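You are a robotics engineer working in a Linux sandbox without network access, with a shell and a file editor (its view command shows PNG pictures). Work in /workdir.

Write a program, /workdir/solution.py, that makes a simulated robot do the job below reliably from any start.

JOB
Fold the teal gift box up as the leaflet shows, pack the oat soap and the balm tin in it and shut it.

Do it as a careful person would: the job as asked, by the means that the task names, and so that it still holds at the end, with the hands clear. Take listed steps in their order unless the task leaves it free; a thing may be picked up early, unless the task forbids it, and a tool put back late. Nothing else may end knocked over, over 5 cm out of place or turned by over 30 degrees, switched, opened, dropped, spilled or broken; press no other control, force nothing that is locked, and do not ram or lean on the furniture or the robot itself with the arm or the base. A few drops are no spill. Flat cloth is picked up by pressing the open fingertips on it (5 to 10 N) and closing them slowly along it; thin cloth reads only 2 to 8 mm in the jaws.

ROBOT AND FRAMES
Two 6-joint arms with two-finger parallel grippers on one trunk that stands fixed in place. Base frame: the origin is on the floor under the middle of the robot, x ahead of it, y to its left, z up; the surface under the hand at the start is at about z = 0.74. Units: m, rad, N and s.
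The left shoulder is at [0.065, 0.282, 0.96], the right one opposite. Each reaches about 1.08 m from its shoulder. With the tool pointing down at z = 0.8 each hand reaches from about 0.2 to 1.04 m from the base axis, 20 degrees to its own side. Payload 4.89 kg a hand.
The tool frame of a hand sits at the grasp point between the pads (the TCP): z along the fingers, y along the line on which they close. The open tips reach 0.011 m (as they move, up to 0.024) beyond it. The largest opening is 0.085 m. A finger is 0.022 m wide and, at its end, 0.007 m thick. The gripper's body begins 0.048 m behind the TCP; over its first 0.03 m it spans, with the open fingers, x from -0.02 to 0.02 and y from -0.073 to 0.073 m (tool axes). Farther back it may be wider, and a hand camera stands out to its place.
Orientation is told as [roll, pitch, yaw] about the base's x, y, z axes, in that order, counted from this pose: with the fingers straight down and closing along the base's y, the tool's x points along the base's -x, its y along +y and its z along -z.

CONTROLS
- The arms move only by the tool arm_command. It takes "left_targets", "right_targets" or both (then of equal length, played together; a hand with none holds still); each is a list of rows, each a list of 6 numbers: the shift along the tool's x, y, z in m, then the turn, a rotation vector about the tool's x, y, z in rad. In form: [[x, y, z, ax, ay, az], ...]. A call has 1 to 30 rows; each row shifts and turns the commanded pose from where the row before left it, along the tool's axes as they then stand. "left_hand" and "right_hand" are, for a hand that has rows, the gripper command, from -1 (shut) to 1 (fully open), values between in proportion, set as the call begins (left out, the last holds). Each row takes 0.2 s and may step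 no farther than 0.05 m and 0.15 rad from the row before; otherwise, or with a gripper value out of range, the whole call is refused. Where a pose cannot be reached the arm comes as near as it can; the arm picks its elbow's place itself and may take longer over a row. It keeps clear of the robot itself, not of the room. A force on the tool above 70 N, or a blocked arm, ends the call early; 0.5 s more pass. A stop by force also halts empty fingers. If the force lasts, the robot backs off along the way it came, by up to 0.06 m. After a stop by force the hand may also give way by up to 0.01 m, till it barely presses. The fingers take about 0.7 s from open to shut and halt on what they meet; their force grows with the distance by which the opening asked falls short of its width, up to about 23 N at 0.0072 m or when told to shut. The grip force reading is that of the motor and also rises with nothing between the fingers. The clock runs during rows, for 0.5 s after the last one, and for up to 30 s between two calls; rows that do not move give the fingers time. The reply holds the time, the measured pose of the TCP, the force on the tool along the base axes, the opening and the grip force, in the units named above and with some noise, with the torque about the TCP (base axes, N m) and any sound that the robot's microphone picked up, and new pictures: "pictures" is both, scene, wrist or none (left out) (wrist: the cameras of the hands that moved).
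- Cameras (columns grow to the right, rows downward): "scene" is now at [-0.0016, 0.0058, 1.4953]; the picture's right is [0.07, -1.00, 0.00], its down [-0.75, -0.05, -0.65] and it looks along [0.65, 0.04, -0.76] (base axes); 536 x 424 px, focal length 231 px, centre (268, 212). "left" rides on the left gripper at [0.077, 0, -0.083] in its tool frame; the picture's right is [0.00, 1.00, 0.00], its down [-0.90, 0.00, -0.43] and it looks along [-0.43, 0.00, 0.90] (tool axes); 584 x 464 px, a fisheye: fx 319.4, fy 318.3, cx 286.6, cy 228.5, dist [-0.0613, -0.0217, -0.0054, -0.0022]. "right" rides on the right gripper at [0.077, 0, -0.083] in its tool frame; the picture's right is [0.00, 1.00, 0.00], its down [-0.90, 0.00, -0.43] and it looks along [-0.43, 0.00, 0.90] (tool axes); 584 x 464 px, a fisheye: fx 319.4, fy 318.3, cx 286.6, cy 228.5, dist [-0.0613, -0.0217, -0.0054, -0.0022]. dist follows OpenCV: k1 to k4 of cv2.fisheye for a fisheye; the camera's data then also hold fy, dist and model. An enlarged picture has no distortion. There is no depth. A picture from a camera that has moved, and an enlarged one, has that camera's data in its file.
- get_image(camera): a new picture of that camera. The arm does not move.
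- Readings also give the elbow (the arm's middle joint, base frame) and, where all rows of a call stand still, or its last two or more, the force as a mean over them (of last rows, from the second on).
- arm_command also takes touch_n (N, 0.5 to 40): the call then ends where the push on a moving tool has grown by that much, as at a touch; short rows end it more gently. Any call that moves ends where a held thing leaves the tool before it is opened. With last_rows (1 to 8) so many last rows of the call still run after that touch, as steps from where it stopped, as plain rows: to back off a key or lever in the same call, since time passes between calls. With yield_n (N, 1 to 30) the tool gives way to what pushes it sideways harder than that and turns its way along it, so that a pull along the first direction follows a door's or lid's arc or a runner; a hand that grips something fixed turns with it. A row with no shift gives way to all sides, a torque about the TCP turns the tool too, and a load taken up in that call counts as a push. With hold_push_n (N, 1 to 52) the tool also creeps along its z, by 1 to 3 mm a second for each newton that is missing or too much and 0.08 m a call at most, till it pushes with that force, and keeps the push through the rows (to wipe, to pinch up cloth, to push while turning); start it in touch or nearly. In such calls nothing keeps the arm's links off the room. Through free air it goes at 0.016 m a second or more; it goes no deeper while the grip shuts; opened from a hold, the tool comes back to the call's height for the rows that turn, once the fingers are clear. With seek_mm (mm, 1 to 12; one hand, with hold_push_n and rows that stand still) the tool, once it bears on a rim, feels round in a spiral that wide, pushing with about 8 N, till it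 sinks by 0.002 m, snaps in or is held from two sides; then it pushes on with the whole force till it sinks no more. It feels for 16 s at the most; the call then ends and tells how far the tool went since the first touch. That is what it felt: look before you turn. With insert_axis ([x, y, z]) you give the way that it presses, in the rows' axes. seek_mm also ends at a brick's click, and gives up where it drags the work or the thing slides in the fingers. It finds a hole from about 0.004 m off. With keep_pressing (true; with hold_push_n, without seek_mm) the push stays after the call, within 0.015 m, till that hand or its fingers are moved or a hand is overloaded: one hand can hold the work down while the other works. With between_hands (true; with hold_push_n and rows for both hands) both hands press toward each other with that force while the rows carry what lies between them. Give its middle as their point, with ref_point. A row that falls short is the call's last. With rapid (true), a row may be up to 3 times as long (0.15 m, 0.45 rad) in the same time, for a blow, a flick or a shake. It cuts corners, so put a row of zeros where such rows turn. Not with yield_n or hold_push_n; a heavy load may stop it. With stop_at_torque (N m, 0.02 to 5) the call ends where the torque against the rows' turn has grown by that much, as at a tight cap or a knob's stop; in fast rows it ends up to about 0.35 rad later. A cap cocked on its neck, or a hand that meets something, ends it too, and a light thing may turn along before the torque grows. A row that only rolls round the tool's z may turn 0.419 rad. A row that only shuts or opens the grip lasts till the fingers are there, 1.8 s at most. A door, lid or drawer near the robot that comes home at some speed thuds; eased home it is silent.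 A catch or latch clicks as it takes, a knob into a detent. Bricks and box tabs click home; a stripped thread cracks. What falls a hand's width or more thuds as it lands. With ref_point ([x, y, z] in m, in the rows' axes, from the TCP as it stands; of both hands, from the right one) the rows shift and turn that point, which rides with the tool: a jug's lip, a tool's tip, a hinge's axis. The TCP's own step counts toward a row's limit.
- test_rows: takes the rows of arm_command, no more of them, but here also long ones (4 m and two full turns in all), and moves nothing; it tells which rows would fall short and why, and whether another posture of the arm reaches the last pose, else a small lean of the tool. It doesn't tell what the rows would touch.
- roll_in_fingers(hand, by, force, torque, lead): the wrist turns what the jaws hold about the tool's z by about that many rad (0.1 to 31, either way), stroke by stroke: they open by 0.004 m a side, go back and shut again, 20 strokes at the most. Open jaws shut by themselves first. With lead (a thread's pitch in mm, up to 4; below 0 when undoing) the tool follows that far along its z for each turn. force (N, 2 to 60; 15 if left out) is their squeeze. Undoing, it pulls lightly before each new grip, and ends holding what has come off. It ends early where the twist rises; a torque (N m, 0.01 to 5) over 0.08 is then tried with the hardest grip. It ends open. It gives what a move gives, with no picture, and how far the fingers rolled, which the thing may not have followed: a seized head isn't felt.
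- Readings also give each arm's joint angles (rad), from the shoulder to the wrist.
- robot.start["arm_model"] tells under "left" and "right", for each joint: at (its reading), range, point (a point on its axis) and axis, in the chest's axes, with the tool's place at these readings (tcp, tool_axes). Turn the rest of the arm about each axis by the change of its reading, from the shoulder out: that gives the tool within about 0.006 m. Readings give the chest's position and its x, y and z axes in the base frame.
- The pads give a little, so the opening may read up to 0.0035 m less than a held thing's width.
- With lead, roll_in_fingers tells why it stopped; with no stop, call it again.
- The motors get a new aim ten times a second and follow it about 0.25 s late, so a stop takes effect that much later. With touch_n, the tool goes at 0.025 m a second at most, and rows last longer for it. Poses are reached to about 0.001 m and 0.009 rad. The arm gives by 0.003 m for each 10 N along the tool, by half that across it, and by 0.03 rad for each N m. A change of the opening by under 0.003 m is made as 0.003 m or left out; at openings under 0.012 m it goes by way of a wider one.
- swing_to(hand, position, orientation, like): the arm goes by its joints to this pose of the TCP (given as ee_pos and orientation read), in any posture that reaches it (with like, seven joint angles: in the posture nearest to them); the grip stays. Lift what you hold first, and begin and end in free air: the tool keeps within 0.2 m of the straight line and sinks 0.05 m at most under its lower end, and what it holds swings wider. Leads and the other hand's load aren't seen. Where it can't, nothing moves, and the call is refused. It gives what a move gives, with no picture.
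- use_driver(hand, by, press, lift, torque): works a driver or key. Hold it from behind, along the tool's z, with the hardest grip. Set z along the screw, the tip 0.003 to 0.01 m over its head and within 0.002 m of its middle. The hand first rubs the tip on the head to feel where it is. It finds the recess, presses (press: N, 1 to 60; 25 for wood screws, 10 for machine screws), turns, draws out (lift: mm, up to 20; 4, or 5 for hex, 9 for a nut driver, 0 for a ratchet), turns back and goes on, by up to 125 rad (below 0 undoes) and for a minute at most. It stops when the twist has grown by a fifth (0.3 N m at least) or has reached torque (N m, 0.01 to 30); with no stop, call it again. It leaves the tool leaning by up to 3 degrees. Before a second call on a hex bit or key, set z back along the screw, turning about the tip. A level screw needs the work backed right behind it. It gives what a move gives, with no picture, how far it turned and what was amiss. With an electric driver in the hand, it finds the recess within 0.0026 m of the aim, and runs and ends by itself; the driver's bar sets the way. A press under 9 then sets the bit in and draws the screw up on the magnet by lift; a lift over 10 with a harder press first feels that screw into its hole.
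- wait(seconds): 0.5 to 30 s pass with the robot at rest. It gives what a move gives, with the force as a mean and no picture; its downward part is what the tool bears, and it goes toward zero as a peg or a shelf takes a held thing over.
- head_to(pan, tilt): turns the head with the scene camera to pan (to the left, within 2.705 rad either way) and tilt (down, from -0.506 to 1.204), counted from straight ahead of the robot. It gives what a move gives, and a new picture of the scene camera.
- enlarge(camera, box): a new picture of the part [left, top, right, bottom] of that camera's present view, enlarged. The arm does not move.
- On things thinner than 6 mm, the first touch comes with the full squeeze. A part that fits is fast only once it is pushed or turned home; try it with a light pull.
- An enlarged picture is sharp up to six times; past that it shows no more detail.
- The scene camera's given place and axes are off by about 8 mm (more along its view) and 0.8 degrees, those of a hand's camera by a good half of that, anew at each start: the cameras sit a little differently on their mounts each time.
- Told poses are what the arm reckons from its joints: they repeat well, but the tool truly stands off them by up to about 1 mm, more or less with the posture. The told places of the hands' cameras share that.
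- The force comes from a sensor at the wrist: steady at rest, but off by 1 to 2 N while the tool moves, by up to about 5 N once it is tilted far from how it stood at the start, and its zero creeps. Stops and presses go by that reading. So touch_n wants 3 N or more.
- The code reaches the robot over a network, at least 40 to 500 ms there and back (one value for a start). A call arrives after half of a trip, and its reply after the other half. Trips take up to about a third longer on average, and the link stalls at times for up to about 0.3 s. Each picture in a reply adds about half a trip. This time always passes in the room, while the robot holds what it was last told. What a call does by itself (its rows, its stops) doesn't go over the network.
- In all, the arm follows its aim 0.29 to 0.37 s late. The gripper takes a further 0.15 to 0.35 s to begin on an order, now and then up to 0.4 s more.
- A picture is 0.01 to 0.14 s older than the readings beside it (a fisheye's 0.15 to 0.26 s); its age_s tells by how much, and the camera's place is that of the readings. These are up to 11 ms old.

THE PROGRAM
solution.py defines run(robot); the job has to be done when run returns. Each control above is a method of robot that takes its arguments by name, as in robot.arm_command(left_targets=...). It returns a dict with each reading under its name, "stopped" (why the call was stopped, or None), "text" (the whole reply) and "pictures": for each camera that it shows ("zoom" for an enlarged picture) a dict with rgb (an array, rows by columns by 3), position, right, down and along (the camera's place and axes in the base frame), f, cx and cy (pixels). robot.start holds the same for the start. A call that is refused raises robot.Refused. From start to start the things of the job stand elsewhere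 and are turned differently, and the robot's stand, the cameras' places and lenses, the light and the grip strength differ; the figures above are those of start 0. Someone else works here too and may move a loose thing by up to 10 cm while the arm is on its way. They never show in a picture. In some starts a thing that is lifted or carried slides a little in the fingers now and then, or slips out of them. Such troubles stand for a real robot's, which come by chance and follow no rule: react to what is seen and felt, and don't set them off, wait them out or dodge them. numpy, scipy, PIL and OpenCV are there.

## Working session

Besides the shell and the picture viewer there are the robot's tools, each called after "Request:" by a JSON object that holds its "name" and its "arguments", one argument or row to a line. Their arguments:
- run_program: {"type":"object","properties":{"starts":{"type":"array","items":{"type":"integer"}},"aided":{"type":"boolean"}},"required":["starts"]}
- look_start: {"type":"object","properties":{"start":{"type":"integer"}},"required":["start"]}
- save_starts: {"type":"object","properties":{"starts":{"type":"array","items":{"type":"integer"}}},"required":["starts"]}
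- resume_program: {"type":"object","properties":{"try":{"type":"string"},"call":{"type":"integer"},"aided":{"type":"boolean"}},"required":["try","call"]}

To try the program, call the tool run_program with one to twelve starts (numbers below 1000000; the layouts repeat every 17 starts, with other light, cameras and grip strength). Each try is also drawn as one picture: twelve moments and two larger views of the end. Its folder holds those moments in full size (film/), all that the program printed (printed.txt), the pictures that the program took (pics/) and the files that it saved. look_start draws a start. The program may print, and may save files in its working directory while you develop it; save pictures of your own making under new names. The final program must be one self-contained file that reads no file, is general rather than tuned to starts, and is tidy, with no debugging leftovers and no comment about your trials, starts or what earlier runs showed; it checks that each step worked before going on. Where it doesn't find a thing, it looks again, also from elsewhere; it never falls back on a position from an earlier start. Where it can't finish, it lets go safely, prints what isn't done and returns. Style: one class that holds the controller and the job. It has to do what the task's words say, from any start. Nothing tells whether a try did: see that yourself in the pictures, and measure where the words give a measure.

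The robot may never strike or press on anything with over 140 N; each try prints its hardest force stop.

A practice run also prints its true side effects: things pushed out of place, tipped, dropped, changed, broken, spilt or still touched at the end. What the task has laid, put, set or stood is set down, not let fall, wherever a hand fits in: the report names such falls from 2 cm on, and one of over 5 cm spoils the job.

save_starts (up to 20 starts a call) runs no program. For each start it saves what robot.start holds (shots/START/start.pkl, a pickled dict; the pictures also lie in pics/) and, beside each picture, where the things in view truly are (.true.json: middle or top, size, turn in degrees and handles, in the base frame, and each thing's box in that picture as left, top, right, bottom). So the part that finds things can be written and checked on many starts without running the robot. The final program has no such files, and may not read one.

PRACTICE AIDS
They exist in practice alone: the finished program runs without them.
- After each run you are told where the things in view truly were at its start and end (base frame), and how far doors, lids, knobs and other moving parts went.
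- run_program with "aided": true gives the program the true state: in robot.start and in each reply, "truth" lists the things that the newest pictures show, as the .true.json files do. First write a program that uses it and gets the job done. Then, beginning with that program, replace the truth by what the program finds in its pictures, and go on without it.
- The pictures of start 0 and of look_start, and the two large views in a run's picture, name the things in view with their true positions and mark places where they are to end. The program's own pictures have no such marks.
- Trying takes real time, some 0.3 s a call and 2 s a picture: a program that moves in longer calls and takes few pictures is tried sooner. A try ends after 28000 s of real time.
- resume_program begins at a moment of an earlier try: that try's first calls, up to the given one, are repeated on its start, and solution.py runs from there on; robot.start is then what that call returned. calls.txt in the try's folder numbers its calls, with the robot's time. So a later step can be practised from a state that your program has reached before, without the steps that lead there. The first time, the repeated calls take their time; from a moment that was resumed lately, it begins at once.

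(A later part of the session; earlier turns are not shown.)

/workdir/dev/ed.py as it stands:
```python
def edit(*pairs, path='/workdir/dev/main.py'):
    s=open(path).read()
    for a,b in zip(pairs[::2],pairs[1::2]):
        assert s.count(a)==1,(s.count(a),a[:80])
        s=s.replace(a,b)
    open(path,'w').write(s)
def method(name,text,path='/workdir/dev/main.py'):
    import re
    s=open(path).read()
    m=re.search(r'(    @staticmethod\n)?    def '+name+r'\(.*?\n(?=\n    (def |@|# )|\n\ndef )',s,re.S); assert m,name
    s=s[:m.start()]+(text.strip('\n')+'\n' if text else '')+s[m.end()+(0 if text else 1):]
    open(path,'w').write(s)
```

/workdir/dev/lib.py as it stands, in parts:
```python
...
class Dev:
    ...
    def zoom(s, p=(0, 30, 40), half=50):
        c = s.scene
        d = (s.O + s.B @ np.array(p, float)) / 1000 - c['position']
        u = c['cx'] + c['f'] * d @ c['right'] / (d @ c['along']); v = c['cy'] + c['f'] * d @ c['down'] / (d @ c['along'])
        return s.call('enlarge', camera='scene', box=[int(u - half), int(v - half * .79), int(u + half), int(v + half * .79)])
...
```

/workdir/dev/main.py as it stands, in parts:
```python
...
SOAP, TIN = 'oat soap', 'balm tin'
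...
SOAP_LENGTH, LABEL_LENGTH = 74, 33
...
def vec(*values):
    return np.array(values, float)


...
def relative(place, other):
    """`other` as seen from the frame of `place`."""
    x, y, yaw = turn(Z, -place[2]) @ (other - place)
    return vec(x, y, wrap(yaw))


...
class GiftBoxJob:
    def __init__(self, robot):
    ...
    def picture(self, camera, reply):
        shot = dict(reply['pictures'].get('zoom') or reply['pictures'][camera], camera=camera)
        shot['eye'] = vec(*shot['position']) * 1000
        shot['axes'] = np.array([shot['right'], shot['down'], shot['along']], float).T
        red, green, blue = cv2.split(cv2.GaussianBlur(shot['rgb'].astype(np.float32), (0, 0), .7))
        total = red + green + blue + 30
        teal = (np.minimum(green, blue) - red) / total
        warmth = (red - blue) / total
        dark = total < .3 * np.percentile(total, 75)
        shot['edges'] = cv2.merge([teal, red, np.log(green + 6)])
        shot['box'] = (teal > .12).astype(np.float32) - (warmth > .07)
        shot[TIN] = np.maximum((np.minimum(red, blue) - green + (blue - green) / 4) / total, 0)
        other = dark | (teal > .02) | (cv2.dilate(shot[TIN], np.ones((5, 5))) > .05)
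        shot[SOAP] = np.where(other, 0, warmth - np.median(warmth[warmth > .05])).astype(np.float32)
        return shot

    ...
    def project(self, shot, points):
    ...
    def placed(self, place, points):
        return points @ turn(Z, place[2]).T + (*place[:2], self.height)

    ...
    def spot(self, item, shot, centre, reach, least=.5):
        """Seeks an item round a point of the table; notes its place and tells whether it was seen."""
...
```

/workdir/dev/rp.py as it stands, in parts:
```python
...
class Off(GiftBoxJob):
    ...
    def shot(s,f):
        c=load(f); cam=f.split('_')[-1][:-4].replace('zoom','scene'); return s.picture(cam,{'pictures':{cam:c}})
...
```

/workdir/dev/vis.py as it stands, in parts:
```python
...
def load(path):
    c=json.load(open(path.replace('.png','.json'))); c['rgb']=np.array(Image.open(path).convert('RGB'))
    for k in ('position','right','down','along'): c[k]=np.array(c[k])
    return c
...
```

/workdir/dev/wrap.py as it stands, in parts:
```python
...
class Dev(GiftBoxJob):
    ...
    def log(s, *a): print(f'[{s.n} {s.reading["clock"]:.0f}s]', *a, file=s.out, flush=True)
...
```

View /workdir/runs/066_start125/film.png

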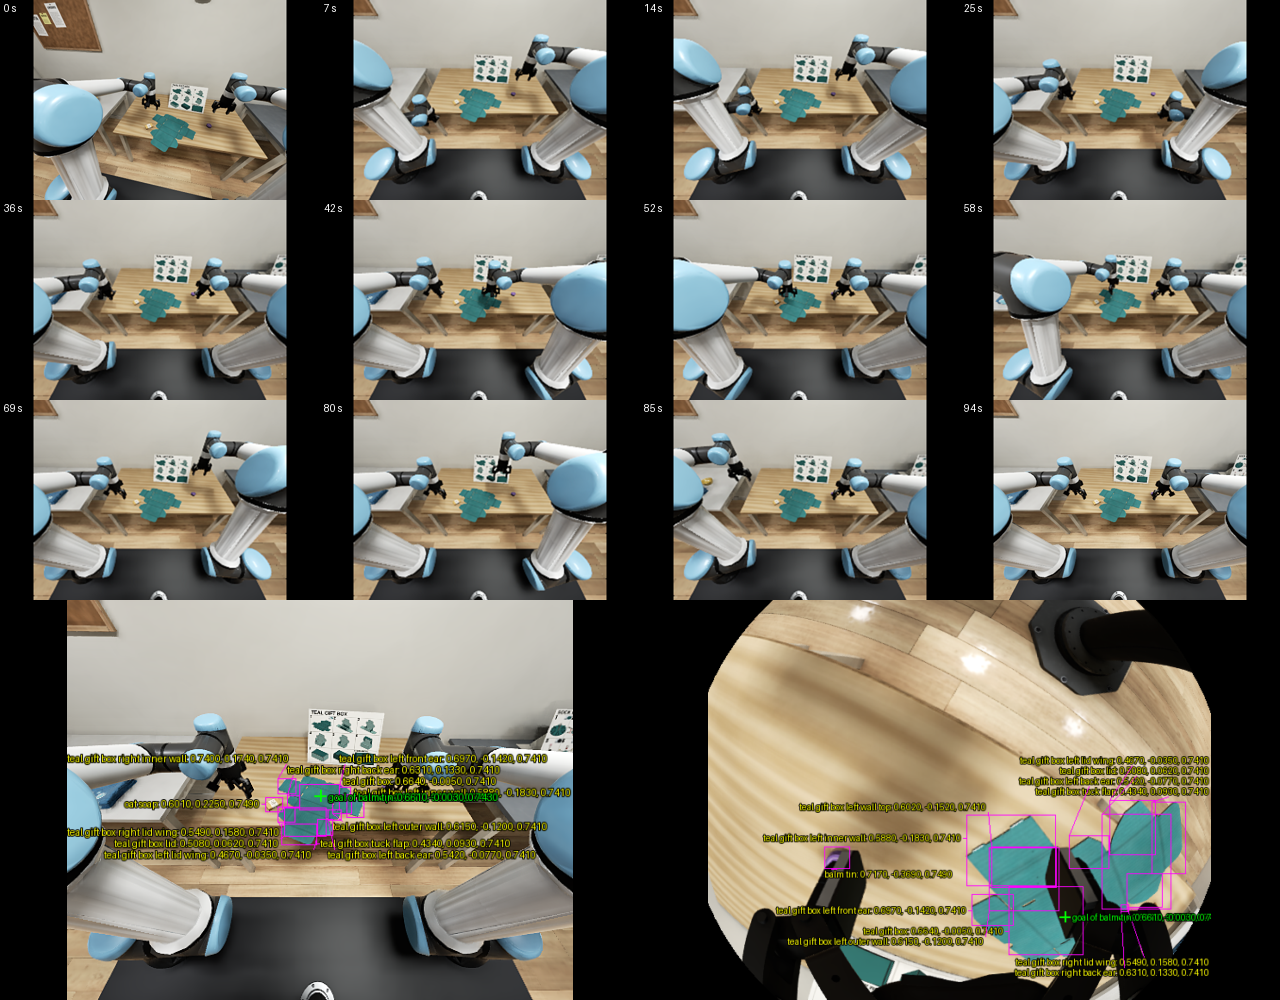

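```bash
cd /workdir; python3 - <<'E'
from PIL import Image
import glob
names=['040_zoom','045_left','055_left','065_left']
ims=[Image.open(f'runs/066_start125/pics/{n}.png').convert('RGB') for n in names]
print([i.size for i in ims])
W=700
ims=[i.resize((W,int(i.size[1]*W/i.size[0]))) for i in ims]
H=max(i.size[1] for i in ims)
s=Image.new('RGB',(2*W,2*H))
for k,i in enumerate(ims): s.paste(i,((k%2)*W,(k//2)*H))
s.save('pics/s.png')
E
sed -n 700,790p dev/main.py; grep -n "def get_ready" -A 22 dev/main.py; sed -n 1033,1075p dev/main.py
```

```text
[(536, 424), (584, 464), (584, 464), (584, 464)]
            if not self.spot(item, self.hand_view(side), expected[:2], 130):
                self.park(side)
            elif np.linalg.norm(self.items[item][:2] - expected[:2]) < 25:
                pose = shifted(self.item_grip(item, self.items.pop(item), side, camera), z=floor)
                self.move(side, shifted(pose, z=80 if in_box else 40), frame=self.table, width=wide)
                if not self.move(side, pose, frame=self.table, touch_n=8):
                    self.grip(side, ITEM_WIDTH[item] - 8)
                    if self.holds(side, item):
                        self.carrying = side
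                        return side, pose
                self.grip(side, wide)
                self.move(side, shifted(pose, z=90), frame=self.table)
                self.park(side)
                if not in_box:
                    wide, camera = narrow, -90 - camera  # something may be in the hand's way
        raise Trouble(f'the {item} could not be gripped')

    def blank_route(self):
        """The way of the blank's centre to where it can turn freely, in the table frame."""
        x, y, _ = relative(self.table, within(self.box, BALANCE))
        return [vec(x, y), vec(x, 105), vec(0, 105)]

    def is_aside(self, point):
        return abs(point[0]) > 355 and gap_to_path(point, self.blank_route()) > BLANK_RADIUS + 60

    def set_aside(self, item):
        """Moves an item out of the room that the blank and the hands need."""
        for _ in range(4):
            if item not in self.items:
                self.seek(item)
            if self.is_aside(relative(self.table, self.items[item])[:2]):
                return
            try:
                side, pose = self.take(item)
                now = pose[0][:2] * (side, 1)
                others = [relative(self.table, place)[:2] for place in self.items.values()]
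                spots = [vec(side * x, y) for x in range(380, 501, 20) for y in range(80, 241, 20)]
                spots = [spot for spot in spots if self.is_aside(spot - (side * 20, 0))
                         and all(np.linalg.norm(spot - other) > 130 for other in others)]
                spot = min(spots or [vec(side * 500, 200)], key=lambda spot: np.linalg.norm(spot - now))
                there = shifted(pose, *((spot - now) * (side, 1)))
                self.move(side, shifted(pose, z=9), shifted(there, z=9), frame=self.table, step=20)
                self.move(side, there, frame=self.table, touch_n=4)
                self.carrying = None
                self.grip(side, 75)
                self.move(side, shifted(there, z=90), frame=self.table)
                self.spot(item, self.hand_view(side), within(self.table, vec(*spot, 0))[:2], 130)
                self.park(side)
            except Trouble as trouble:
                self.recover(trouble)
        raise Unfinished(f'the {item} is in the way')

    # Holding and moving the box

    def press_down(self, poses, depth, width=0):
        """Brings fingertips down on the card at these poses, listed by side, and presses by a depth."""
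        def at_height(height):
            return {side: [shifted(self.to_base(side, pose, self.box), z=height)] for side, pose in poses.items()}

        self.drive(at_height(100), width=width)
        self.settle(*poses)
        self.check_still()
        self.drive(at_height(8), step=30)
        self.drive(at_height(-depth), step=4)

    def lift_off(self, *sides):
        self.drive({side: [shifted(self.aim[side], z=12)] for side in sides}, step=6)
        self.drive({side: [shifted(self.aim[side], z=130), self.rest(side)] for side in sides})
        self.parked.update(sides)

    def places_toward(self, goal, share=1.0):
        """Close-set places by which the box goes this share of the way to a goal in the table frame."""
        centre = within(self.box, BALANCE)
        change = within(within(self.table, goal), BALANCE) - centre
        change = vec(*change[:2], wrap(change[2])) * share
        count = int(max(np.linalg.norm(change[:2]) / 9, abs(change[2]) / 3)) + 1
        return [within(centre + change * part, -BALANCE) for part in np.linspace(0, 1, count + 1)]

    def is_at(self, goal, gap, twist):
        x, y, yaw = relative(within(self.table, goal), self.box)
        return np.hypot(x, y) < gap and abs(yaw) < twist

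    def press_tracks(self, places):
        """For each hand the track of a spot on the blank, the two as far apart as table and reach allow."""
        tracks = {side: [] for side in HAND}
        for spot in PRESS_SPOTS:
            track = np.array([within(place, vec(*spot))[:2] for place in places])
            for side in HAND:
                if (min(relative(self.table, vec(*point, 0))[1] for point in track) > 30
                        and np.linalg.norm(track - vec(*ARM_BASE) * (1, side), axis=1).max() < ARM_REACH):
                    tracks[side].append(track)
1155:    def get_ready(self):
1156-        self.look_round()
1157-        self.calibrate()
1158-        for item in ITEM_WIDTH:
1159-            self.set_aside(item)
1160-        self.survey()
1161-        side = RIGHT if relative(self.table, self.box)[2] < 0 else LEFT
1162-        self.bring(vec(-side * BALANCE[1], 110, -side * 90), 35, 10)
1163-        self.calibrate()
1164-
1165-    def raise_walls(self):
1166-        side = RIGHT if relative(self.table, self.box)[2] < 0 else LEFT
1167-        overhanging = vec(-side * BALANCE[1], 46, -side * 90)
1168-
1169-        def fold_front_wall():
1170-            self.bring(overhanging, 12, 3)
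1171-            self.fold_front_wall(-side)
1172-
1173-        def lift_back_wall():
1174-            self.carry(side, overhanging)
1175-            self.lift_back_wall(side)
1176-
1177-        def fold_back_wall():
    def pack(self, item):
        """Sets an item down in the box: the first toward its hand's side, the second in the room left."""
        def holding(x, y, level, lean=0):
            width = ITEM_WIDTH[item]
            return at_tip((x, y, level + width / 2 * abs(cos_sin(lean)[1])), turn(Y, lean) @ tool(-90, 15, -90), width)

        in_box = self.packed_place(item) is not None
        side, pose = self.take(item, in_box)
        x, lean, final_x, final_lean = (18, 0, 42, -18) if item == SOAP else (25, -6, 27, -6)
        half = 1 if item == SOAP else -side * np.sign(relative(self.box, self.items[SOAP])[0])
        self.move(side, shifted(pose, z=9), frame=self.table, step=20)
        over_wall = [holding(170, -30, 94), holding(half * x, -10, 94), holding(half * x, 6, 55, half * lean)]
        if not in_box:
            self.approach(side, holding(210, -30, 16))
            if self.move(side, holding(210, -30, 10), touch_n=4):
                raise Trouble(f'the {item} has slid down in the fingers')
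            self.check_still()
        self.move(side, *([] if in_box else over_wall), holding(half * x, 6, 24, half * lean), step=30)
        self.move(side, holding(half * x, 6, 9.5, half * lean), touch_n=4)
        self.carrying = None
        self.grip(side, ITEM_WIDTH[item] + 6)
        self.move(side, holding(half * x, 6, 9.5, half * lean), step=5)
        pushed = holding(half * (final_x + 2), 6, 9.5, half * final_lean)
        self.move(side, pushed, step=6, spin=4.5)
        self.move(side, drawn_back(shifted(pushed, x=half), 40), holding(half * x, -22, 110), step=25)
        self.park(side, holding(200, -50, 130))

    def fold_wing(self, side):
        self.pinch_front_wall(-side, x=25, height=28)
        poses = self.sweep(82, 41, lambda angle: np.interp(angle, (-25, 0, 20, 90, 150), (54, 53, 48, 53, 57)),
                           lambda _: 104, 1, 152)
        self.swing_in(side, poses, (90, -60, 50), (70, 0, 20))
        self.park(side)
        self.free_front_wall(-side)
        self.folds[f'{HAND[side]} wing'] = 88

    def crease_flap(self):
        """Pinches the tuck flap and bends it forward, while the other hand holds a side wall down."""
        def pinch(lid, flap):
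            axes = turn(X, lid + flap) @ tool(0)
            return at_tip(flap_crease(0, lid) - axes[:, 2] * 12, axes, CARD)

        self.press_down({LEFT: at_pad((91, -36, 66.5), tool(-90, 38, 0), 30, -X)}, 4, 30)
```

View /workdir/pics/s.png

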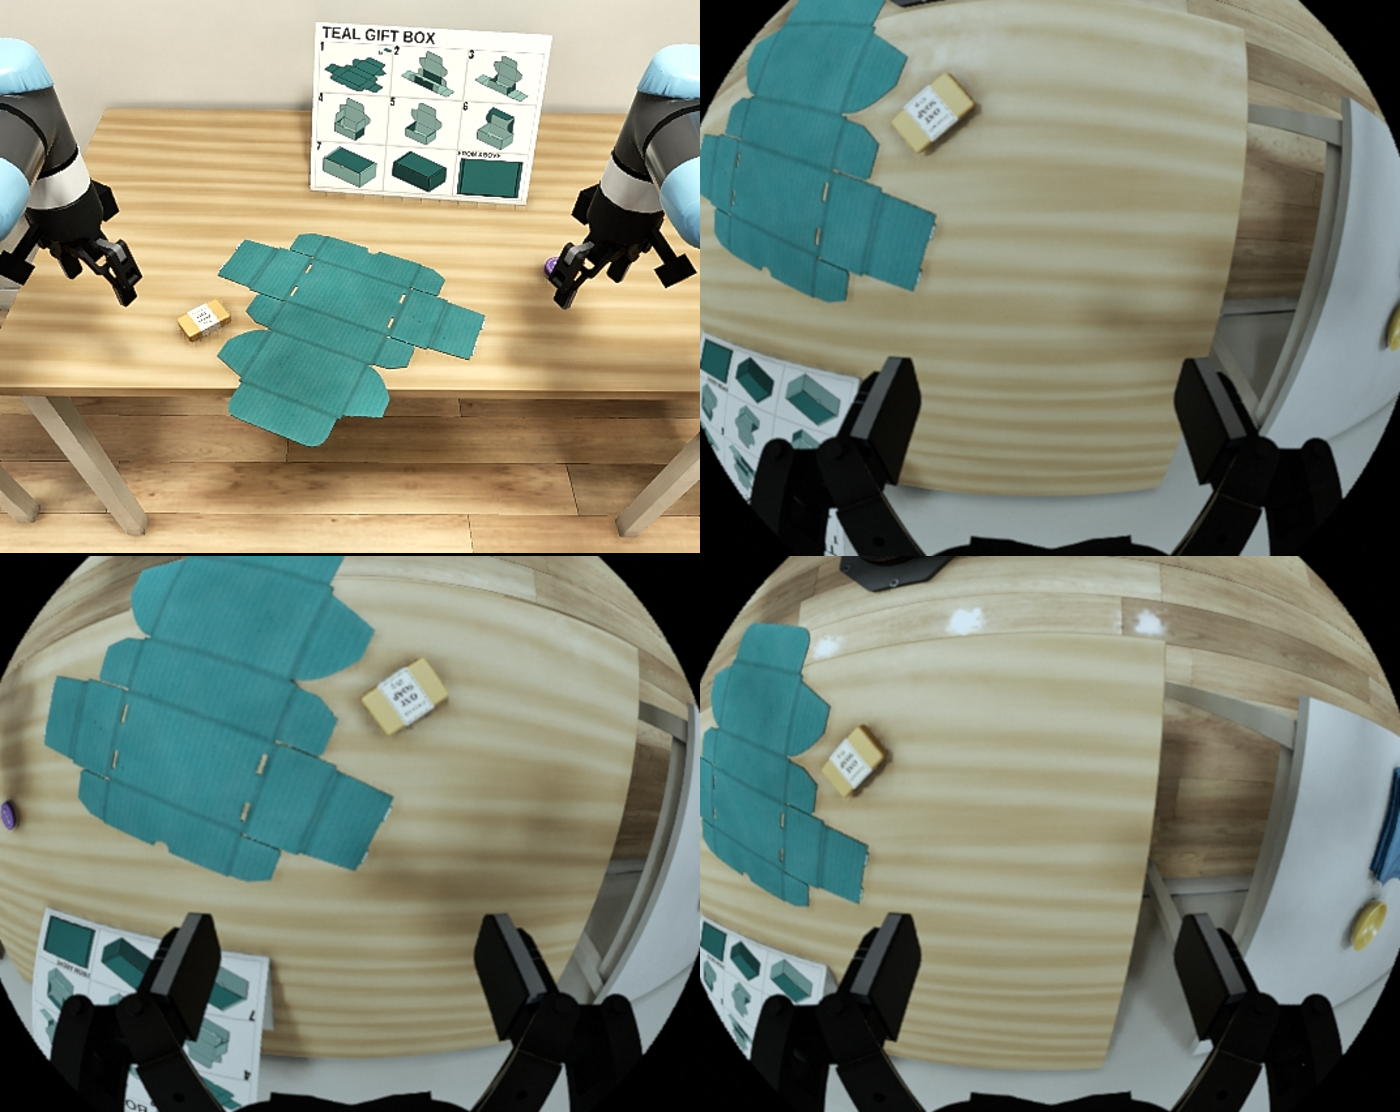

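```bash
cd /workdir; cat dev/sp.py | head -60; ls runs | tail -30; cat runs/066_start125/pics/045_left.json; python3 - <<'E'
import cv2,numpy as np
from PIL import Image
im=np.array(Image.open('/workdir/runs/066_start125/pics/055_left.png').convert('RGB')).astype(np.float32)
im=cv2.GaussianBlur(im,(0,0),.7)
for nm,(x,y) in dict(label=(352,128),label2=(325,100),end=(355,100),end2=(315,135),table=(420,120),table2=(420,150),box=(150,150),leaf=(130,420)).items():
    r,g,b=im[y,x]; t=r+g+b+30
    print(nm,im[y,x].round(),'teal',round((min(g,b)-r)/t,3),'warm',round((r-b)/t,3))
E
```

```text
from rp import *
ims=[]; R={}; fal=[]
for run,P,d in records(sys.argv[1].split(','),'spot'):
    if not d['true']: continue
    j=Off(); j.height=d['height']; j.table=vec(*d.get('table',j.table)); shot=j.shot(P[max(k for k in P if k<=d['n'])]); j.camera_error[shot['camera']]=vec(*d['err']); item=d['item']; t=vec(*d['true'])
    sc=[]; bm=j.best_match
    def rec(*a): r=bm(*a); sc.append(r); return r
    j.best_match=rec; j.spot(item,shot,vec(*d['centre']),d['reach']); s1,p1=sc[-1]
    px=j.project(shot,np.array([[*t[:2],750.],[t[0],t[1]+48,750.]])); r=np.linalg.norm(px[1]-px[0])
    crop=cv2.getRectSubPix(shot['rgb'],(int(r*2.6),)*2,tuple(px[0])); lay=cv2.getRectSubPix(shot[item],(int(r*2.6),)*2,tuple(px[0]))
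    cv2.circle(shot[item],tuple(np.int32(px[0])),int(r),0,-1); j.spot(item,shot,vec(*d['centre']),d['reach']); s2,p2=sc[-1]
    if run.startswith('043_start16') and shot['camera']!='scene': continue
    q=j.project(shot,np.array([*p2[:2],750.])); fal.append((-s2,cv2.resize(cv2.getRectSubPix(shot['rgb'],(int(r*4),)*2,tuple(q))[...,::-1],(130,130))))
    R.setdefault((item,shot['camera']=='scene'),[]).append((s1,s2,np.linalg.norm(p1[:2]-t[:2]),abs(wrap(p1[2]-t[2],180))*(item==SOAP),f"{run}:{d['n']}"))
    if item==SOAP: ims.append((s1,np.vstack([cv2.resize(crop[...,::-1],(130,130)),cv2.cvtColor(np.uint8(np.clip(128+cv2.resize(lay,(130,130))*600,0,255)),cv2.COLOR_GRAY2BGR)])))
for k,v in R.items():
    a=np.array([x[:4] for x in v]); print(k,len(v),'true min %.2f med %.2f | false max %.2f med %.2f | err max %.1f med %.1f yaw max %.0f'%(a[:,0].min(),np.median(a[:,0]),a[:,1].max(),np.median(a[:,1]),a[:,2].max(),np.median(a[:,2]),a[:,3].max()),v[a[:,0].argmin()][4],v[a[:,1].argmax()][4],v[a[:,2].argmax()][4])
tile([i for s,i in sorted(ims,key=lambda x:x[0])][:5]+[i for s,i in sorted(fal,key=lambda x:x[0])][:5],10)
055_start109
055_start110
056_start102
057_start102
058_start102
059_start107
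060_start102
060_start107
061_start102
062_start102
063_start102
064_start111
064_start112
064_start113
064_start114
064_start115
064_start116
065_start114
066_start117
066_start118
066_start119
066_start120
066_start121
066_start122
066_start123
066_start124
066_start125
066_start126
066_start127
066_start128
{"position": [0.6035, 0.328, 1.1118], "right": [0.0069, 0.9999, 0.0101], "down": [0.9034, -0.0105, 0.4286], "along": [0.4286, 0.0062, -0.9034], "f": 319.4, "cx": 286.6, "cy": 228.5, "fy": 318.3, "dist": [-0.0613, -0.0217, -0.0054, -0.0022], "model": "fisheye", "age_s": 0.239}label [195. 214. 219.] teal 0.029 warm -0.036
label2 [149. 155. 145.] teal -0.008 warm 0.008
end [186. 184. 138.] teal -0.088 warm 0.088
end2 [184. 180. 130.] teal -0.102 warm 0.102
table [171. 175. 153.] teal -0.036 warm 0.036
table2 [167. 168. 143.] teal -0.048 warm 0.048
box [ 60. 140. 147.] teal 0.214 warm -0.232
leaf [10. 10.  9.] teal -0.033 warm 0.033
```

```bash
cd /workdir; ls shots | tr '\n' ' '; echo; for r in runs/*; do n=$(ls $r/pics 2>/dev/null | wc -l); [ $n -gt 0 ] && echo -n "$(basename $r):$n "; done; echo; cat dev/rp.py | head -50; df -h /workdir | tail -1; nproc
```

```text
0 1 10 11 12 13 14 15 16 2 3 4 5 6 7 8 9 
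002_start0:2 065_start114:16 066_start117:146 066_start118:138 066_start119:158 066_start120:140 066_start121:134 066_start122:132 066_start123:132 066_start124:128 066_start125:32 066_start126:136 066_start127:132 066_start128:124 
"""offline replay of surveys / spots"""
import glob, json, sys, numpy as np, cv2, importlib
import main as M
from main import *
from vis import load
exec(open('wrap.py').read())
def pics(run):
    calls=[int(l.split()[0]) for l in open(run+'/calls.txt') if l.split()[-1] in('head_to','enlarge','get_image')]
    files=[f for f in sorted(glob.glob(run+'/pics/*.png')) if '/000_' not in f and f.split('/')[-1][0].isdigit()]
    return dict(zip(calls[-len(files):],files))
def records(prefixes,kind):
    for p in prefixes:
        for run in sorted(glob.glob(f'/workdir/runs/{p}*')):
            try: P=pics(run); L=[json.loads(l) for l in open(run+'/data.jsonl')]
            except FileNotFoundError: continue
            for d in L:
                if d['kind']==kind: yield run.split('/')[-1],P,d
class Off(GiftBoxJob):
    def __init__(s,st=None):
        s.camera_error={k:np.zeros(6) for k in('scene','left','right')}; s.items={}; s.height=740.; s.table=vec(430,0,-90); s.folds=dict.fromkeys(PANELS,0.)
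        if st: Dev.restore(s,st)
    def shot(s,f):
        c=load(f); cam=f.split('_')[-1][:-4].replace('zoom','scene'); return s.picture(cam,{'pictures':{cam:c}})
    def box_view(s): return s.cur
    def table_view(s): raise Unfinished('wide')
    def wait(s,t): pass
def overlay(j,shot,scale=2,crop=True):
    im=cv2.resize(shot['rgb'],None,fx=scale,fy=scale,interpolation=cv2.INTER_CUBIC)[...,::-1].copy()
    sm,px,nr,off=j.find_edges(shot,3); p=j.project(shot,j.outline(shot,sm)[0])
    for a,o in zip(p,off): cv2.circle(im,tuple(np.int32((a+.5)*scale)),1,(0,0,255) if np.isnan(o) else (0,255,255) if abs(o)>1.2 else (255,255,255),-1)
    lo=np.maximum(np.int32(p.min(0)*scale)-25,0); hi=np.int32(p.max(0)*scale)+25
    return im[lo[1]:hi[1],lo[0]:hi[0]] if crop else im
def tile(ims,cols,out='/workdir/s.png'):
    h=max(i.shape[0] for i in ims); w=max(i.shape[1] for i in ims); W=np.zeros((h*((len(ims)+cols-1)//cols),w*cols,3),np.uint8)
    for k,i in enumerate(ims): W[k//cols*h:k//cols*h+i.shape[0],k%cols*w:k%cols*w+i.shape[1]]=i
    cv2.imwrite(out,W)
def replay(run,P,d):
    j=Off(d['before']); j.cur=j.shot(P[min(k for k in P if k>d['before']['n'])]); ok=True
    try: j.survey(*d['creases'])
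    except Unfinished: ok=False
    return j,ok
def line(run,d,j,ok,lim=4):
    t=d['true']; tf=t[1]
    txt=' '.join(f'{"*" if n in d["creases"] else ""}{_short(n)}={a:.0f}/{tf[n]:.0f}' for n,a in j.folds.items() if n in tf and (abs(a-tf[n])>lim*(1 if n in d['creases'] else 3)))
    return f"{run} {d['after']['n']} {'' if ok else 'FAIL'} {_f(relative(vec(*t[0]),j.box),1)} {txt} a{j.agreement(j.cur):.0f}/{len(j.visible_samples(j.cur))}"
if __name__=='__main__':
    ims=[]; want=[a for a in sys.argv[1:] if ':' in a]
    for run,P,d in records([a.split(':')[0] for a in sys.argv[1:2]] if not want else sorted({a.split(':')[0] for a in want}),'survey'):
        if want and not any(run.startswith(a.split(':')[0]) and int(a.split(':')[1])==d['after']['n'] for a in want): continue
        j,ok=replay(run,P,d); print(line(run,d,j,ok))
/dev/vda        252G  1.9G   80G   3% /
2
```

Request:
{"name": "save_starts", "arguments": {
  "starts": [1000,1001,1002,1003,1004,1005,1006,1007,1008,1009,1010,1011,1012,1013,1014,1015,1016,1017,1018,1019]
}}

```text
shots/1000: start.pkl, pics/000_scene.true.json, pics/000_right.true.json, pics/000_left.true.json
shots/1001: start.pkl, pics/000_scene.true.json, pics/000_right.true.json, pics/000_left.true.json
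shots/1002: start.pkl, pics/000_scene.true.json, pics/000_right.true.json, pics/000_left.true.json
shots/1003: start.pkl, pics/000_scene.true.json, pics/000_right.true.json, pics/000_left.true.json
shots/1004: start.pkl, pics/000_scene.true.json, pics/000_right.true.json, pics/000_left.true.json
shots/1005: start.pkl, pics/000_scene.true.json, pics/000_right.true.json, pics/000_left.true.json
shots/1006: start.pkl, pics/000_scene.true.json, pics/000_right.true.json, pics/000_left.true.json
shots/1007: start.pkl, pics/000_scene.true.json, pics/000_right.true.json, pics/000_left.true.json
shots/1008: start.pkl, pics/000_scene.true.json, pics/000_right.true.json, pics/000_left.true.json
shots/1009: start.pkl, pics/000_scene.true.json, pics/000_right.true.json, pics/000_left.true.json
shots/1010: start.pkl, pics/000_scene.true.json, pics/000_right.true.json, pics/000_left.true.json
shots/1011: start.pkl, pics/000_scene.true.json, pics/000_right.true.json, pics/000_left.true.json
shots/1012: start.pkl, pics/000_scene.true.json, pics/000_right.true.json, pics/000_left.true.json
shots/1013: start.pkl, pics/000_scene.true.json, pics/000_right.true.json, pics/000_left.true.json
shots/1014: start.pkl, pics/000_scene.true.json, pics/000_right.true.json, pics/000_left.true.json
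shots/1015: start.pkl, pics/000_scene.true.json, pics/000_right.true.json, pics/000_left.true.json
shots/1016: start.pkl, pics/000_scene.true.json, pics/000_right.true.json, pics/000_left.true.json
shots/1017: start.pkl, pics/000_scene.true.json, pics/000_right.true.json, pics/000_left.true.json
shots/1018: start.pkl, pics/000_scene.true.json, pics/000_right.true.json, pics/000_left.true.json
shots/1019: start.pkl, pics/000_scene.true.json, pics/000_right.true.json, pics/000_left.true.json
```

Request:
{"name": "save_starts", "arguments": {
  "starts": [1020,1021,1022,1023,1024,1025,1026,1027,1028,1029,1030,1031,1032,1033,1034,1035,1036,1037,1038,1039]
}}

```text
shots/1020: start.pkl, pics/000_scene.true.json, pics/000_right.true.json, pics/000_left.true.json
shots/1021: start.pkl, pics/000_scene.true.json, pics/000_right.true.json, pics/000_left.true.json
shots/1022: start.pkl, pics/000_scene.true.json, pics/000_right.true.json, pics/000_left.true.json
shots/1023: start.pkl, pics/000_scene.true.json, pics/000_right.true.json, pics/000_left.true.json
shots/1024: start.pkl, pics/000_scene.true.json, pics/000_right.true.json, pics/000_left.true.json
shots/1025: start.pkl, pics/000_scene.true.json, pics/000_right.true.json, pics/000_left.true.json
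shots/1026: start.pkl, pics/000_scene.true.json, pics/000_right.true.json, pics/000_left.true.json
shots/1027: start.pkl, pics/000_scene.true.json, pics/000_right.true.json, pics/000_left.true.json
shots/1028: start.pkl, pics/000_scene.true.json, pics/000_right.true.json, pics/000_left.true.json
shots/1029: start.pkl, pics/000_scene.true.json, pics/000_right.true.json, pics/000_left.true.json
shots/1030: start.pkl, pics/000_scene.true.json, pics/000_right.true.json, pics/000_left.true.json
shots/1031: start.pkl, pics/000_scene.true.json, pics/000_right.true.json, pics/000_left.true.json
shots/1032: start.pkl, pics/000_scene.true.json, pics/000_right.true.json, pics/000_left.true.json
shots/1033: start.pkl, pics/000_scene.true.json, pics/000_right.true.json, pics/000_left.true.json
shots/1034: start.pkl, pics/000_scene.true.json, pics/000_right.true.json, pics/000_left.true.json
shots/1035: start.pkl, pics/000_scene.true.json, pics/000_right.true.json, pics/000_left.true.json
shots/1036: start.pkl, pics/000_scene.true.json, pics/000_right.true.json, pics/000_left.true.json
shots/1037: start.pkl, pics/000_scene.true.json, pics/000_right.true.json, pics/000_left.true.json
shots/1038: start.pkl, pics/000_scene.true.json, pics/000_right.true.json, pics/000_left.true.json
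shots/1039: start.pkl, pics/000_scene.true.json, pics/000_right.true.json, pics/000_left.true.json
```

```bash
cd /workdir; cat > dev/cast.py <<'E'
import glob,cv2,numpy as np
from PIL import Image
def stats(f):
    im=cv2.GaussianBlur(np.array(Image.open(f).convert('RGB')).astype(np.float32),(0,0),.7)
    r,g,b=cv2.split(im); t=r+g+b+30
    teal=(np.minimum(g,b)-r)/t
    m=cv2.erode(np.uint8(teal>.12),np.ones((5,5)))>0
    if m.sum()<300: return None
    c=np.median(im[m],0)
    ring=(cv2.dilate(np.uint8(m),np.ones((31,31)))>0)&~(cv2.dilate(np.uint8(teal>.06),np.ones((7,7)))>0)&(t>200)
    w=np.median(im[ring],0)
    return c,w
if __name__=='__main__':
    for cam in ('scene','left','right'):
        R=[]
        for f in sorted(glob.glob(f'/workdir/shots/*/pics/000_{cam}.png')+glob.glob(f'/workdir/runs/066*/pics/000_{cam}.png')):
            s=stats(f)
            if s is None: continue
            c,w=s; R.append((np.log(c[0]/c[1]),np.log(c[2]/c[1]),c[1],np.log(w[0]/w[1]),np.log(w[2]/w[1]),w[1]))
            if '125' in f: print(cam,'125',np.round(R[-1],3))
        R=np.array(R); print(cam,len(R),'box r/g b/g G | table r/g b/g G'); print(np.percentile(R,[0,5,50,95,100],axis=0).round(3)); print(np.corrcoef(R.T).round(2)[:2])
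E
python3 dev/cast.py; cat shots/1000/pics/000_left.true.json | head -c 700
```

```text
scene 125 [-7.57000e-01 -4.10000e-02  1.40724e+02  1.56000e-01 -3.25000e-01
  1.76094e+02]
scene 69 box r/g b/g G | table r/g b/g G
[[-9.51000e-01 -8.10000e-02  7.46140e+01  2.00000e-03 -3.73000e-01
   1.17097e+02]
 [-9.03000e-01 -5.70000e-02  8.58230e+01  5.30000e-02 -3.66000e-01
   1.27962e+02]
 [-8.22000e-01  6.00000e-03  1.08064e+02  1.30000e-01 -2.88000e-01
   1.51910e+02]
 [-7.33000e-01  9.80000e-02  1.40145e+02  1.84000e-01 -1.99000e-01
   1.83677e+02]
 [-4.91000e-01  2.34000e-01  1.53457e+02  2.15000e-01 -1.73000e-01
   2.01802e+02]]
[[ 1.    0.23  0.65 -0.14  0.17  0.38]
 [ 0.23  1.    0.27 -0.7   0.76 -0.01]]
left 125 [-8.44000e-01  5.00000e-02  1.33699e+02  7.00000e-03 -1.84000e-01
  1.63449e+02]
left 69 box r/g b/g G | table r/g b/g G
[[-9.26000e-01 -1.03000e-01  9.30390e+01  7.00000e-03 -3.80000e-01
   1.32827e+02]
 [-8.82000e-01 -5.00000e-02  9.61930e+01  6.00000e-02 -3.26000e-01
   1.43940e+02]
 [-8.00000e-01  1.20000e-02  1.22693e+02  1.12000e-01 -2.63000e-01
   1.70333e+02]
 [-7.14000e-01  6.90000e-02  1.60995e+02  1.74000e-01 -1.87000e-01
   2.03804e+02]
 [-6.86000e-01  1.37000e-01  1.67252e+02  2.41000e-01 -1.67000e-01
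   2.24490e+02]]
[[ 1.   -0.53  0.6   0.44 -0.15  0.55]
 [-0.53  1.    0.11 -0.7   0.81  0.1 ]]
right 125 [-7.36000e-01  2.10000e-02  1.52847e+02  7.90000e-02 -1.85000e-01
  2.01998e+02]
right 69 box r/g b/g G | table r/g b/g G
[[-1.01100e+00 -1.31000e-01  8.67500e+01 -3.70000e-02 -4.19000e-01
   1.26493e+02]
 [-8.86000e-01 -5.80000e-02  9.59600e+01  3.50000e-02 -3.42000e-01
   1.37429e+02]
 [-7.98000e-01  1.10000e-02  1.26012e+02  1.11000e-01 -2.65000e-01
   1.75271e+02]
 [-7.32000e-01  9.80000e-02  1.61492e+02  1.88000e-01 -1.74000e-01
   2.11975e+02]
 [-5.99000e-01  1.56000e-01  1.82637e+02  2.42000e-01 -1.04000e-01
   2.36901e+02]]
[[ 1.   -0.56  0.45  0.47 -0.16  0.38]
 [-0.56  1.    0.18 -0.66  0.77  0.16]]
{"time_s": 0.0, "things": [{"name": "teal gift box", "centre": [0.719, 0.005, 0.741], "size": [0.186, 0.108, 0.003], "yaw": 74.0, "tilt": 0, "foot_top_z": [0.74, 0.743], "box": [92, 182, 200, 278]}, {"name": "oat soap", "centre": [0.678, 0.362, 0.749], "size": [0.074, 0.046, 0.019], "yaw": 166.0, "tilt": 0, "foot_top_z": [0.74, 0.759], "box": [356, 179, 405, 238]}, {"name": "teal gift box inside", "top": [0.715, 0.006, 0.743], "size": [0.142, 0.081], "yaw": 74.0}, {"name": "balm tin", "centre": [0.61, -0.336, 0.749], "size": [0.048, 0.048, 0.019], "yaw": 110.0, "tilt": 0, "foot_top_z": [0.74, 0.759], "box": [-3, 172, 14, 200]}, {"name": "teal gift box left inner wall", "centre": [0.666, -0.1
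```

```bash
cd /workdir/dev; cat > cast2.py <<'E'
import glob,json,cv2,numpy as np
from rp import *
from cast import stats
def cases(cams=('left','right')):
    for d in sorted(glob.glob('/workdir/shots/*')):
        for cam in cams:
            f=f'{d}/pics/000_{cam}.png'
            T={t['name']:t for t in json.load(open(f[:-4]+'.true.json'))['things']}
            yield f,cam,T
if __name__=='__main__':
    R=[]
    for f,cam,T in cases():
        if SOAP not in T: continue
        t=T[SOAP]; b=t['box']
        if b[0]<60 or b[2]>524 or b[1]<10 or b[3]>290: continue
        s=stats(f)
        if s is None: continue
        j=Off(); shot=j.shot(f); j.table=vec(300,0,-90)
        place=vec(t['centre'][0]*1000,t['centre'][1]*1000,t['yaw'])
        sc=[]; bm=j.best_match
        def rec(*a): r=bm(*a); sc.append(r); return r
        j.best_match=rec; j.spot(SOAP,shot,place[:2],20); s1,p=sc[-1]
        im=cv2.GaussianBlur(shot['rgb'].astype(np.float32),(0,0),.7)
        def col(pts,q=50):
            px=j.project(shot,j.placed(p,np.array(pts,float))); v=np.array([im[int(round(y)),int(round(x))] for x,y in px])
            v=v[v[:,1]>=np.percentile(v[:,1],q)]; return np.median(v,0)
        lab=col([(x,y,19) for x in range(-12,13,2) for y in range(-18,19,2)]); end=col([(s_*x,y,19) for s_ in(1,-1) for x in range(22,32,2) for y in range(-16,17,2)],0)
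        ch=lambda c:(np.log(c[0]/c[1]),np.log(c[2]/c[1]))
        R.append((s1,*ch(lab),*ch(end),*ch(s[0]),*ch(s[1]),lab[1],end[1]))
    R=np.array(R); np.set_printoptions(suppress=True,precision=3,linewidth=150)
    print(len(R)); print('score | label | end | box | table | G label, end'); print(R[np.argsort(R[:,0])][:8]); print(np.median(R,0)); print(R.std(0))
    for nm,k in (('box',5),('table',7)):
        print(nm,'label resid',(R[:,1:3]-R[:,k:k+2]).std(0),'end resid',(R[:,3:5]-R[:,k:k+2]).std(0))
    m=(R[:,5:7]+R[:,7:9])/2; print('both',(R[:,1:3]-m).std(0),(R[:,3:5]-m).std(0))
    for run in ('066_start125','066_start117'):
        for f in sorted(glob.glob(f'/workdir/runs/{run}/pics/*left.png'))[:7]:
            s=stats(f)
            if s: print(f[-20:],np.round([*ch(s[0]),*ch(s[1])],3))
E
python3 cast2.py
```

```text
Traceback (most recent call last):
  File "/workdir/dev/cast2.py", line 14, in <module>
    t=T[SOAP]; b=t['box']
                 ~^^^^^^^
KeyError: 'box'
```

```bash
cd /workdir/dev; sed -i "s/if SOAP not in T: continue/if 'box' not in T.get(SOAP,{}): continue/" cast2.py; python3 cast2.py
```

```text
33
score | label | end | box | table | G label, end
[[  0.42   -0.072   0.02    0.038  -0.347  -0.926   0.137   0.04   -0.172 246.437 199.098]
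 [  0.642   0.031  -0.121   0.288  -0.688  -0.844   0.072   0.069  -0.201 110.812  67.214]
 [  0.646   0.047  -0.115   0.256  -0.618  -0.801  -0.039   0.165  -0.318 190.173 131.724]
 [  0.676   0.141  -0.137   0.336  -0.664  -0.686  -0.052   0.241  -0.325 180.65  119.958]
 [  0.691  -0.     -0.01    0.104  -0.424  -0.762   0.033   0.059  -0.167 254.375 219.303]
 [  0.766  -0.015  -0.033   0.096  -0.415  -0.8     0.033   0.061  -0.191 235.38  195.4  ]
 [  0.775   0.033  -0.08    0.213  -0.561  -0.78   -0.012   0.134  -0.276 220.08  163.311]
 [  0.775  -0.005  -0.04    0.148  -0.512  -0.856   0.018   0.118  -0.267 200.472 153.038]]
[  0.852   0.006  -0.052   0.148  -0.502  -0.808   0.005   0.119  -0.263 220.08  172.841]
[ 0.104  0.034  0.034  0.06   0.074  0.051  0.037  0.041  0.04  30.02  32.192]
box label resid [0.039 0.035] end resid [0.065 0.07 ]
table label resid [0.023 0.036] end resid [0.047 0.067]
both [0.023 0.033] [0.052 0.067]
25/pics/000_left.png [-0.844  0.05   0.007 -0.184]
25/pics/034_left.png [-0.853  0.05   0.004 -0.19 ]
25/pics/038_left.png [-0.852  0.048  0.003 -0.171]
25/pics/045_left.png [-0.866  0.047 -0.011 -0.152]
25/pics/055_left.png [-0.855  0.049 -0.008 -0.162]
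25/pics/065_left.png [-0.878  0.044 -0.023 -0.16 ]
17/pics/000_left.png [-0.793  0.058  0.084 -0.205]
17/pics/035_left.png [-0.799  0.054  0.092 -0.229]
17/pics/039_left.png [-0.807  0.053  0.08  -0.197]
17/pics/046_left.png [-0.788  0.051  0.077 -0.183]
17/pics/051_left.png [-0.796  0.059  0.069 -0.168]
17/pics/063_left.png [-0.8    0.056  0.096 -0.219]
17/pics/068_left.png [-0.795  0.051  0.077 -0.182]
```

```bash
cd /workdir/dev; python3 - <<'E'
import ed
ed.edit(
"SOAP_LENGTH, LABEL_LENGTH = 74, 33\n",
"SOAP_LENGTH, LABEL_LENGTH = 74, 33\nCARD_COLOUR = np.array([.45, 1, 1.01])  # red, green and blue, to a camera without a cast\n",
"        self.camera_error = {name: np.zeros(6) for name in ('scene', 'left', 'right')}\n",
"        self.camera_error = {name: np.zeros(6) for name in ('scene', 'left', 'right')}\n        self.camera_gains = {}\n",
"""    def picture(self, camera, reply):
""",
"""    def balanced(self, camera, rgb):
        \"\"\"Undoes the camera's colour cast, which is told from its first good view of the teal card.\"\"\"
        if camera not in self.camera_gains:
            teal = (rgb[..., 1:].min(2) - rgb[..., 0]) / (rgb.sum(2) + 30)
            card = rgb[cv2.erode(np.uint8(teal > .12), np.ones((5, 5))) > 0]
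            if len(card) < 4000:
                return rgb
            colour = np.median(card, axis=0)
            self.camera_gains[camera] = np.float32(CARD_COLOUR * colour[1] / colour)
        return rgb * self.camera_gains[camera]

    def picture(self, camera, reply):
""",
"red, green, blue = cv2.split(cv2.GaussianBlur(shot['rgb'].astype(np.float32), (0, 0), .7))",
"red, green, blue = cv2.split(self.balanced(camera, cv2.GaussianBlur(np.float32(shot['rgb']), (0, 0), .7)))")
E
sed -i "s/s.items={}; s.height=740./s.items={}; s.camera_gains={}; s.height=740./" rp.py
cat > cast3.py <<'E'
import sys,importlib.util,glob,json
from cast2 import *
from vis import load
def mod(path,*rep):
    s=open(path).read()
    for a,b in zip(rep[::2],rep[1::2]): assert a in s,a; s=s.replace(a,b)
    g={}; exec(s,g); return g['GiftBoxJob']
def test(cls,item,casts):
    out=[]
    for f,cam,T in cases():
        if 'box' not in T.get(item,{}): continue
        t=T[item]; b=t['box']
        if b[0]<60 or b[2]>524 or b[1]<10 or b[3]>290: continue
        for g in casts:
            j=object.__new__(cls); Off.__init__(j); c=load(f); c['rgb']=np.uint8(np.clip(c['rgb']*np.exp([g[0],0,g[1]]),0,255))
            shot=j.picture(cam,{'pictures':{cam:c}})
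            if cls.__dict__.get('balanced') and cam not in j.camera_gains: continue
            bx=T.get('teal gift box'); j.table=vec(520,0,-90)
            tt=vec(t['centre'][0]*1000,t['centre'][1]*1000); j.table=vec(tt[0]-70,0,-90)
            sc=[]; bm=j.best_match
            def rec(*a): r=bm(*a); sc.append(r); return r
            j.best_match=rec; j.spot(item,shot,tt,20); s1,p=sc[-1]
            px=j.project(shot,np.array([[*tt,750.],[tt[0],tt[1]+48,750.]])); r=np.linalg.norm(px[1]-px[0])
            cv2.circle(shot[item],tuple(np.int32(px[0])),int(r),0,-1); j.spot(item,shot,tt,160); s2=sc[-1][0]
            out.append((s1,s2,np.linalg.norm(p[:2]-tt),f.split('/')[3]+cam[0]+str(g)))
    a=np.array([o[:3] for o in out])
    print(item,len(a),'true',np.percentile(a[:,0],[0,5,50]).round(2),'false',np.percentile(a[:,1],[50,95,100]).round(2),'err',np.percentile(a[:,2],[50,100]).round(1),out[a[:,0].argmin()][3],out[a[:,1].argmax()][3],flush=True)
if __name__=='__main__':
    casts=[(0,0),(-.07,.07),(.07,-.07),(-.05,-.05),(.05,.05)]
    for nm,cls in (('old',mod('main_066.py')),('new',mod('main.py')),('new.04',mod('main.py','(teal > .02)','(teal > .04)'))):
        print(nm)
        for item in (SOAP,TIN)[:1 if nm=='new.04' else 2]: test(cls,item,casts)
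E
time python3 cast3.py
```

```text
old
oat soap 165 true [0.12 0.46 0.83] false [0.17 0.36 0.44] err [ 4.2 12.1] 1026l(-0.07, 0.07) 1033l(0.05, 0.05)
balm tin 230 true [0.55 0.87 0.93] false [0.   0.   0.04] err [ 5.7 12.2] 0r(-0.05, -0.05) 1026r(0.05, 0.05)
new
oat soap 165 true [0.61 0.65 0.85] false [0.19 0.36 0.42] err [ 4.2 12.1] 1004l(0.07, -0.07) 1033l(0.07, -0.07)
balm tin 229 true [0.77 0.89 0.93] false [0. 0. 0.] err [ 5.8 11.4] 0r(0, 0) 1012r(0, 0)
new.04
oat soap 165 true [0.64 0.65 0.86] false [0.19 0.36 0.43] err [ 4.2 12.1] 1034l(0.07, -0.07) 1033l(0.07, -0.07)
real	1m12.394s
user	1m11.217s
sys	0m0.926s
```

```bash
cd /workdir/dev; cat > cast4.py <<'E'
from cast3 import *
END={117:(601,6,-86),118:(511,1,-90),119:(556,-2,-89),120:(654,1,-91),121:(653,-1,-90),122:(564,3,-86),123:(701,3,-89),124:(608,1,-89),126:(655,-2,-91),127:(654,1,-89),128:(556,2,-89)}
V=(('old',mod('main_066.py')),('new.04',mod('main.py','(teal > .02)','(teal > .04)')))
for s,box in END.items():
    Z_=sorted(glob.glob(f'/workdir/runs/066_start{s}/pics/*zoom.png'))
    for nm,cls in V:
        j=object.__new__(cls); Off.__init__(j); j.box=vec(*box); j.table=vec(box[0]-75,0,-90)
        first=j.picture('scene',{'pictures':{'scene':load(Z_[0])}}); txt=''
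        for item in (SOAP,TIN):
            row=[]
            for f in Z_[-16:-3]:
                shot=j.picture('scene',{'pictures':{'scene':load(f)}})
                sc=[]; bm=cls.best_match
                def rec(*a): r=bm(j,*a); sc.append(r); return r
                j.best_match=rec; j.spot(item,shot,j.box[:2],80); p=relative(j.box,sc[-1][1])
                row.append('%2d'%min(99,max(0,sc[-1][0]*100)) if abs(p[0])<80 and abs(p[1])<50 else ' .')
            txt+=' '.join(row)+' | '
        print(s,nm[:3],txt,np.round(j.camera_gains.get('scene',0),2) if nm!='old' else '')
E
python3 cast4.py
```

```text
117 old  2  2 53 53 54 52 54 55  4 53 53 53 49 |  .  .  .  .  .  . 82 82 82 83 62 83 83 |  
117 new  2  2 54 54 54 51 54 55  4 54 52 53 48 |  .  .  .  .  .  . 82 82 82 83 62 83 83 |  [1.02 1.   0.96]
118 old  1  1 60 60 60 57 60 60 15 60 61 60 60 |  .  .  .  .  .  . 85 85 85 85 55 85 85 |  
118 new  1  1 60 60 60 58 60 60 15 60 61 60 60 |  .  .  0  0  0  0 85 85 85 85 56 85 85 |  [1.01 1.   1.05]
119 old 57 57 57 57 57 58 56 56 13 56 58 58 58 |  .  .  .  .  .  . 82 83 82 83 35 83 83 |  
119 new 56 56 57 56 56 58 57 56 16 57 58 58 59 |  .  .  .  .  .  . 83 83 83 83 37 83 83 |  [1.03 1.   0.95]
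120 old  3  3 48 48 48 47 49 49  . 50 48 49 44 |  .  .  .  .  .  . 79 79 79 79 50 79 79 |  
120 new  4  3 48 48 48 47 49 49  . 50 48 50 44 |  .  .  .  .  .  . 79 79 79 79 46 79 79 |  [0.98 1.   0.99]
121 old  .  . 57 57 57 50 58 57  . 57 61 58 58 |  .  .  .  .  .  . 75 75 75 76 51 75 76 |  
121 new  .  . 59 59 59 52 60 60  . 59 63 60 61 |  .  .  .  .  .  . 77 77 77 78 58 78 78 |  [1.04 1.   1.07]
122 old  4  4 53 52 52 51 51 52 13 53 47 53 47 |  .  .  .  .  .  . 83 83 83 83 60 84 84 |  
122 new  4  4 53 52 53 51 51 53 12 53 46 54 47 |  .  .  .  .  .  . 81 81 81 81 50 82 82 |  [0.93 1.   1.  ]
123 old  1  1 50 50 50 34 52 52  3 51 46 54 51 |  .  .  .  .  .  . 73 73 73 73 55 73 73 |  
123 new  2  2 67 66 66 56 68 67  . 69 65 72 69 |  .  .  .  .  .  . 75 75 74 75 64 75 75 |  [1.1  1.   0.95]
124 old  4  3 64 64 64 56 65 65  3 64 60 64 64 |  .  .  .  .  .  . 80 79 80 80 58 80 80 |  
124 new  4  3 64 64 64 55 65 65  3 64 60 64 63 |  .  .  .  .  .  . 80 80 80 80 61 80 80 |  [1.02 1.   1.  ]
126 old  .  . 55 55 54 53 56 56  1 57 57 56 56 |  .  .  .  .  .  . 79 79 79 80 41 80 80 |  
126 new  .  . 56 55 55 54 56 56  1 57 57 56 56 |  .  .  .  .  .  . 79 79 79 80 40 80 80 |  [0.99 1.   1.02]
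127 old 42 42 43 40 44 43  . 44 43 45 45 49 51 |  .  .  .  . 79 79 79 79 18 80 79 77 77 |  
127 new 43 43 43 42 44 44  . 44 43 46 45 50 52 |  .  .  .  . 79 79 79 79 16 79 79 77 77 |  [0.97 1.   1.02]
128 old  .  . 52 53 52 52 52 52  7 54 51 53 51 |  .  .  .  .  .  . 82 82 82 83 31 82 82 |  
128 new  .  . 49 50 49 49 49 50  9 50 49 49 48 |  .  .  .  .  .  . 84 84 84 84 45 84 84 |  [1.13 1.   0.94]
```

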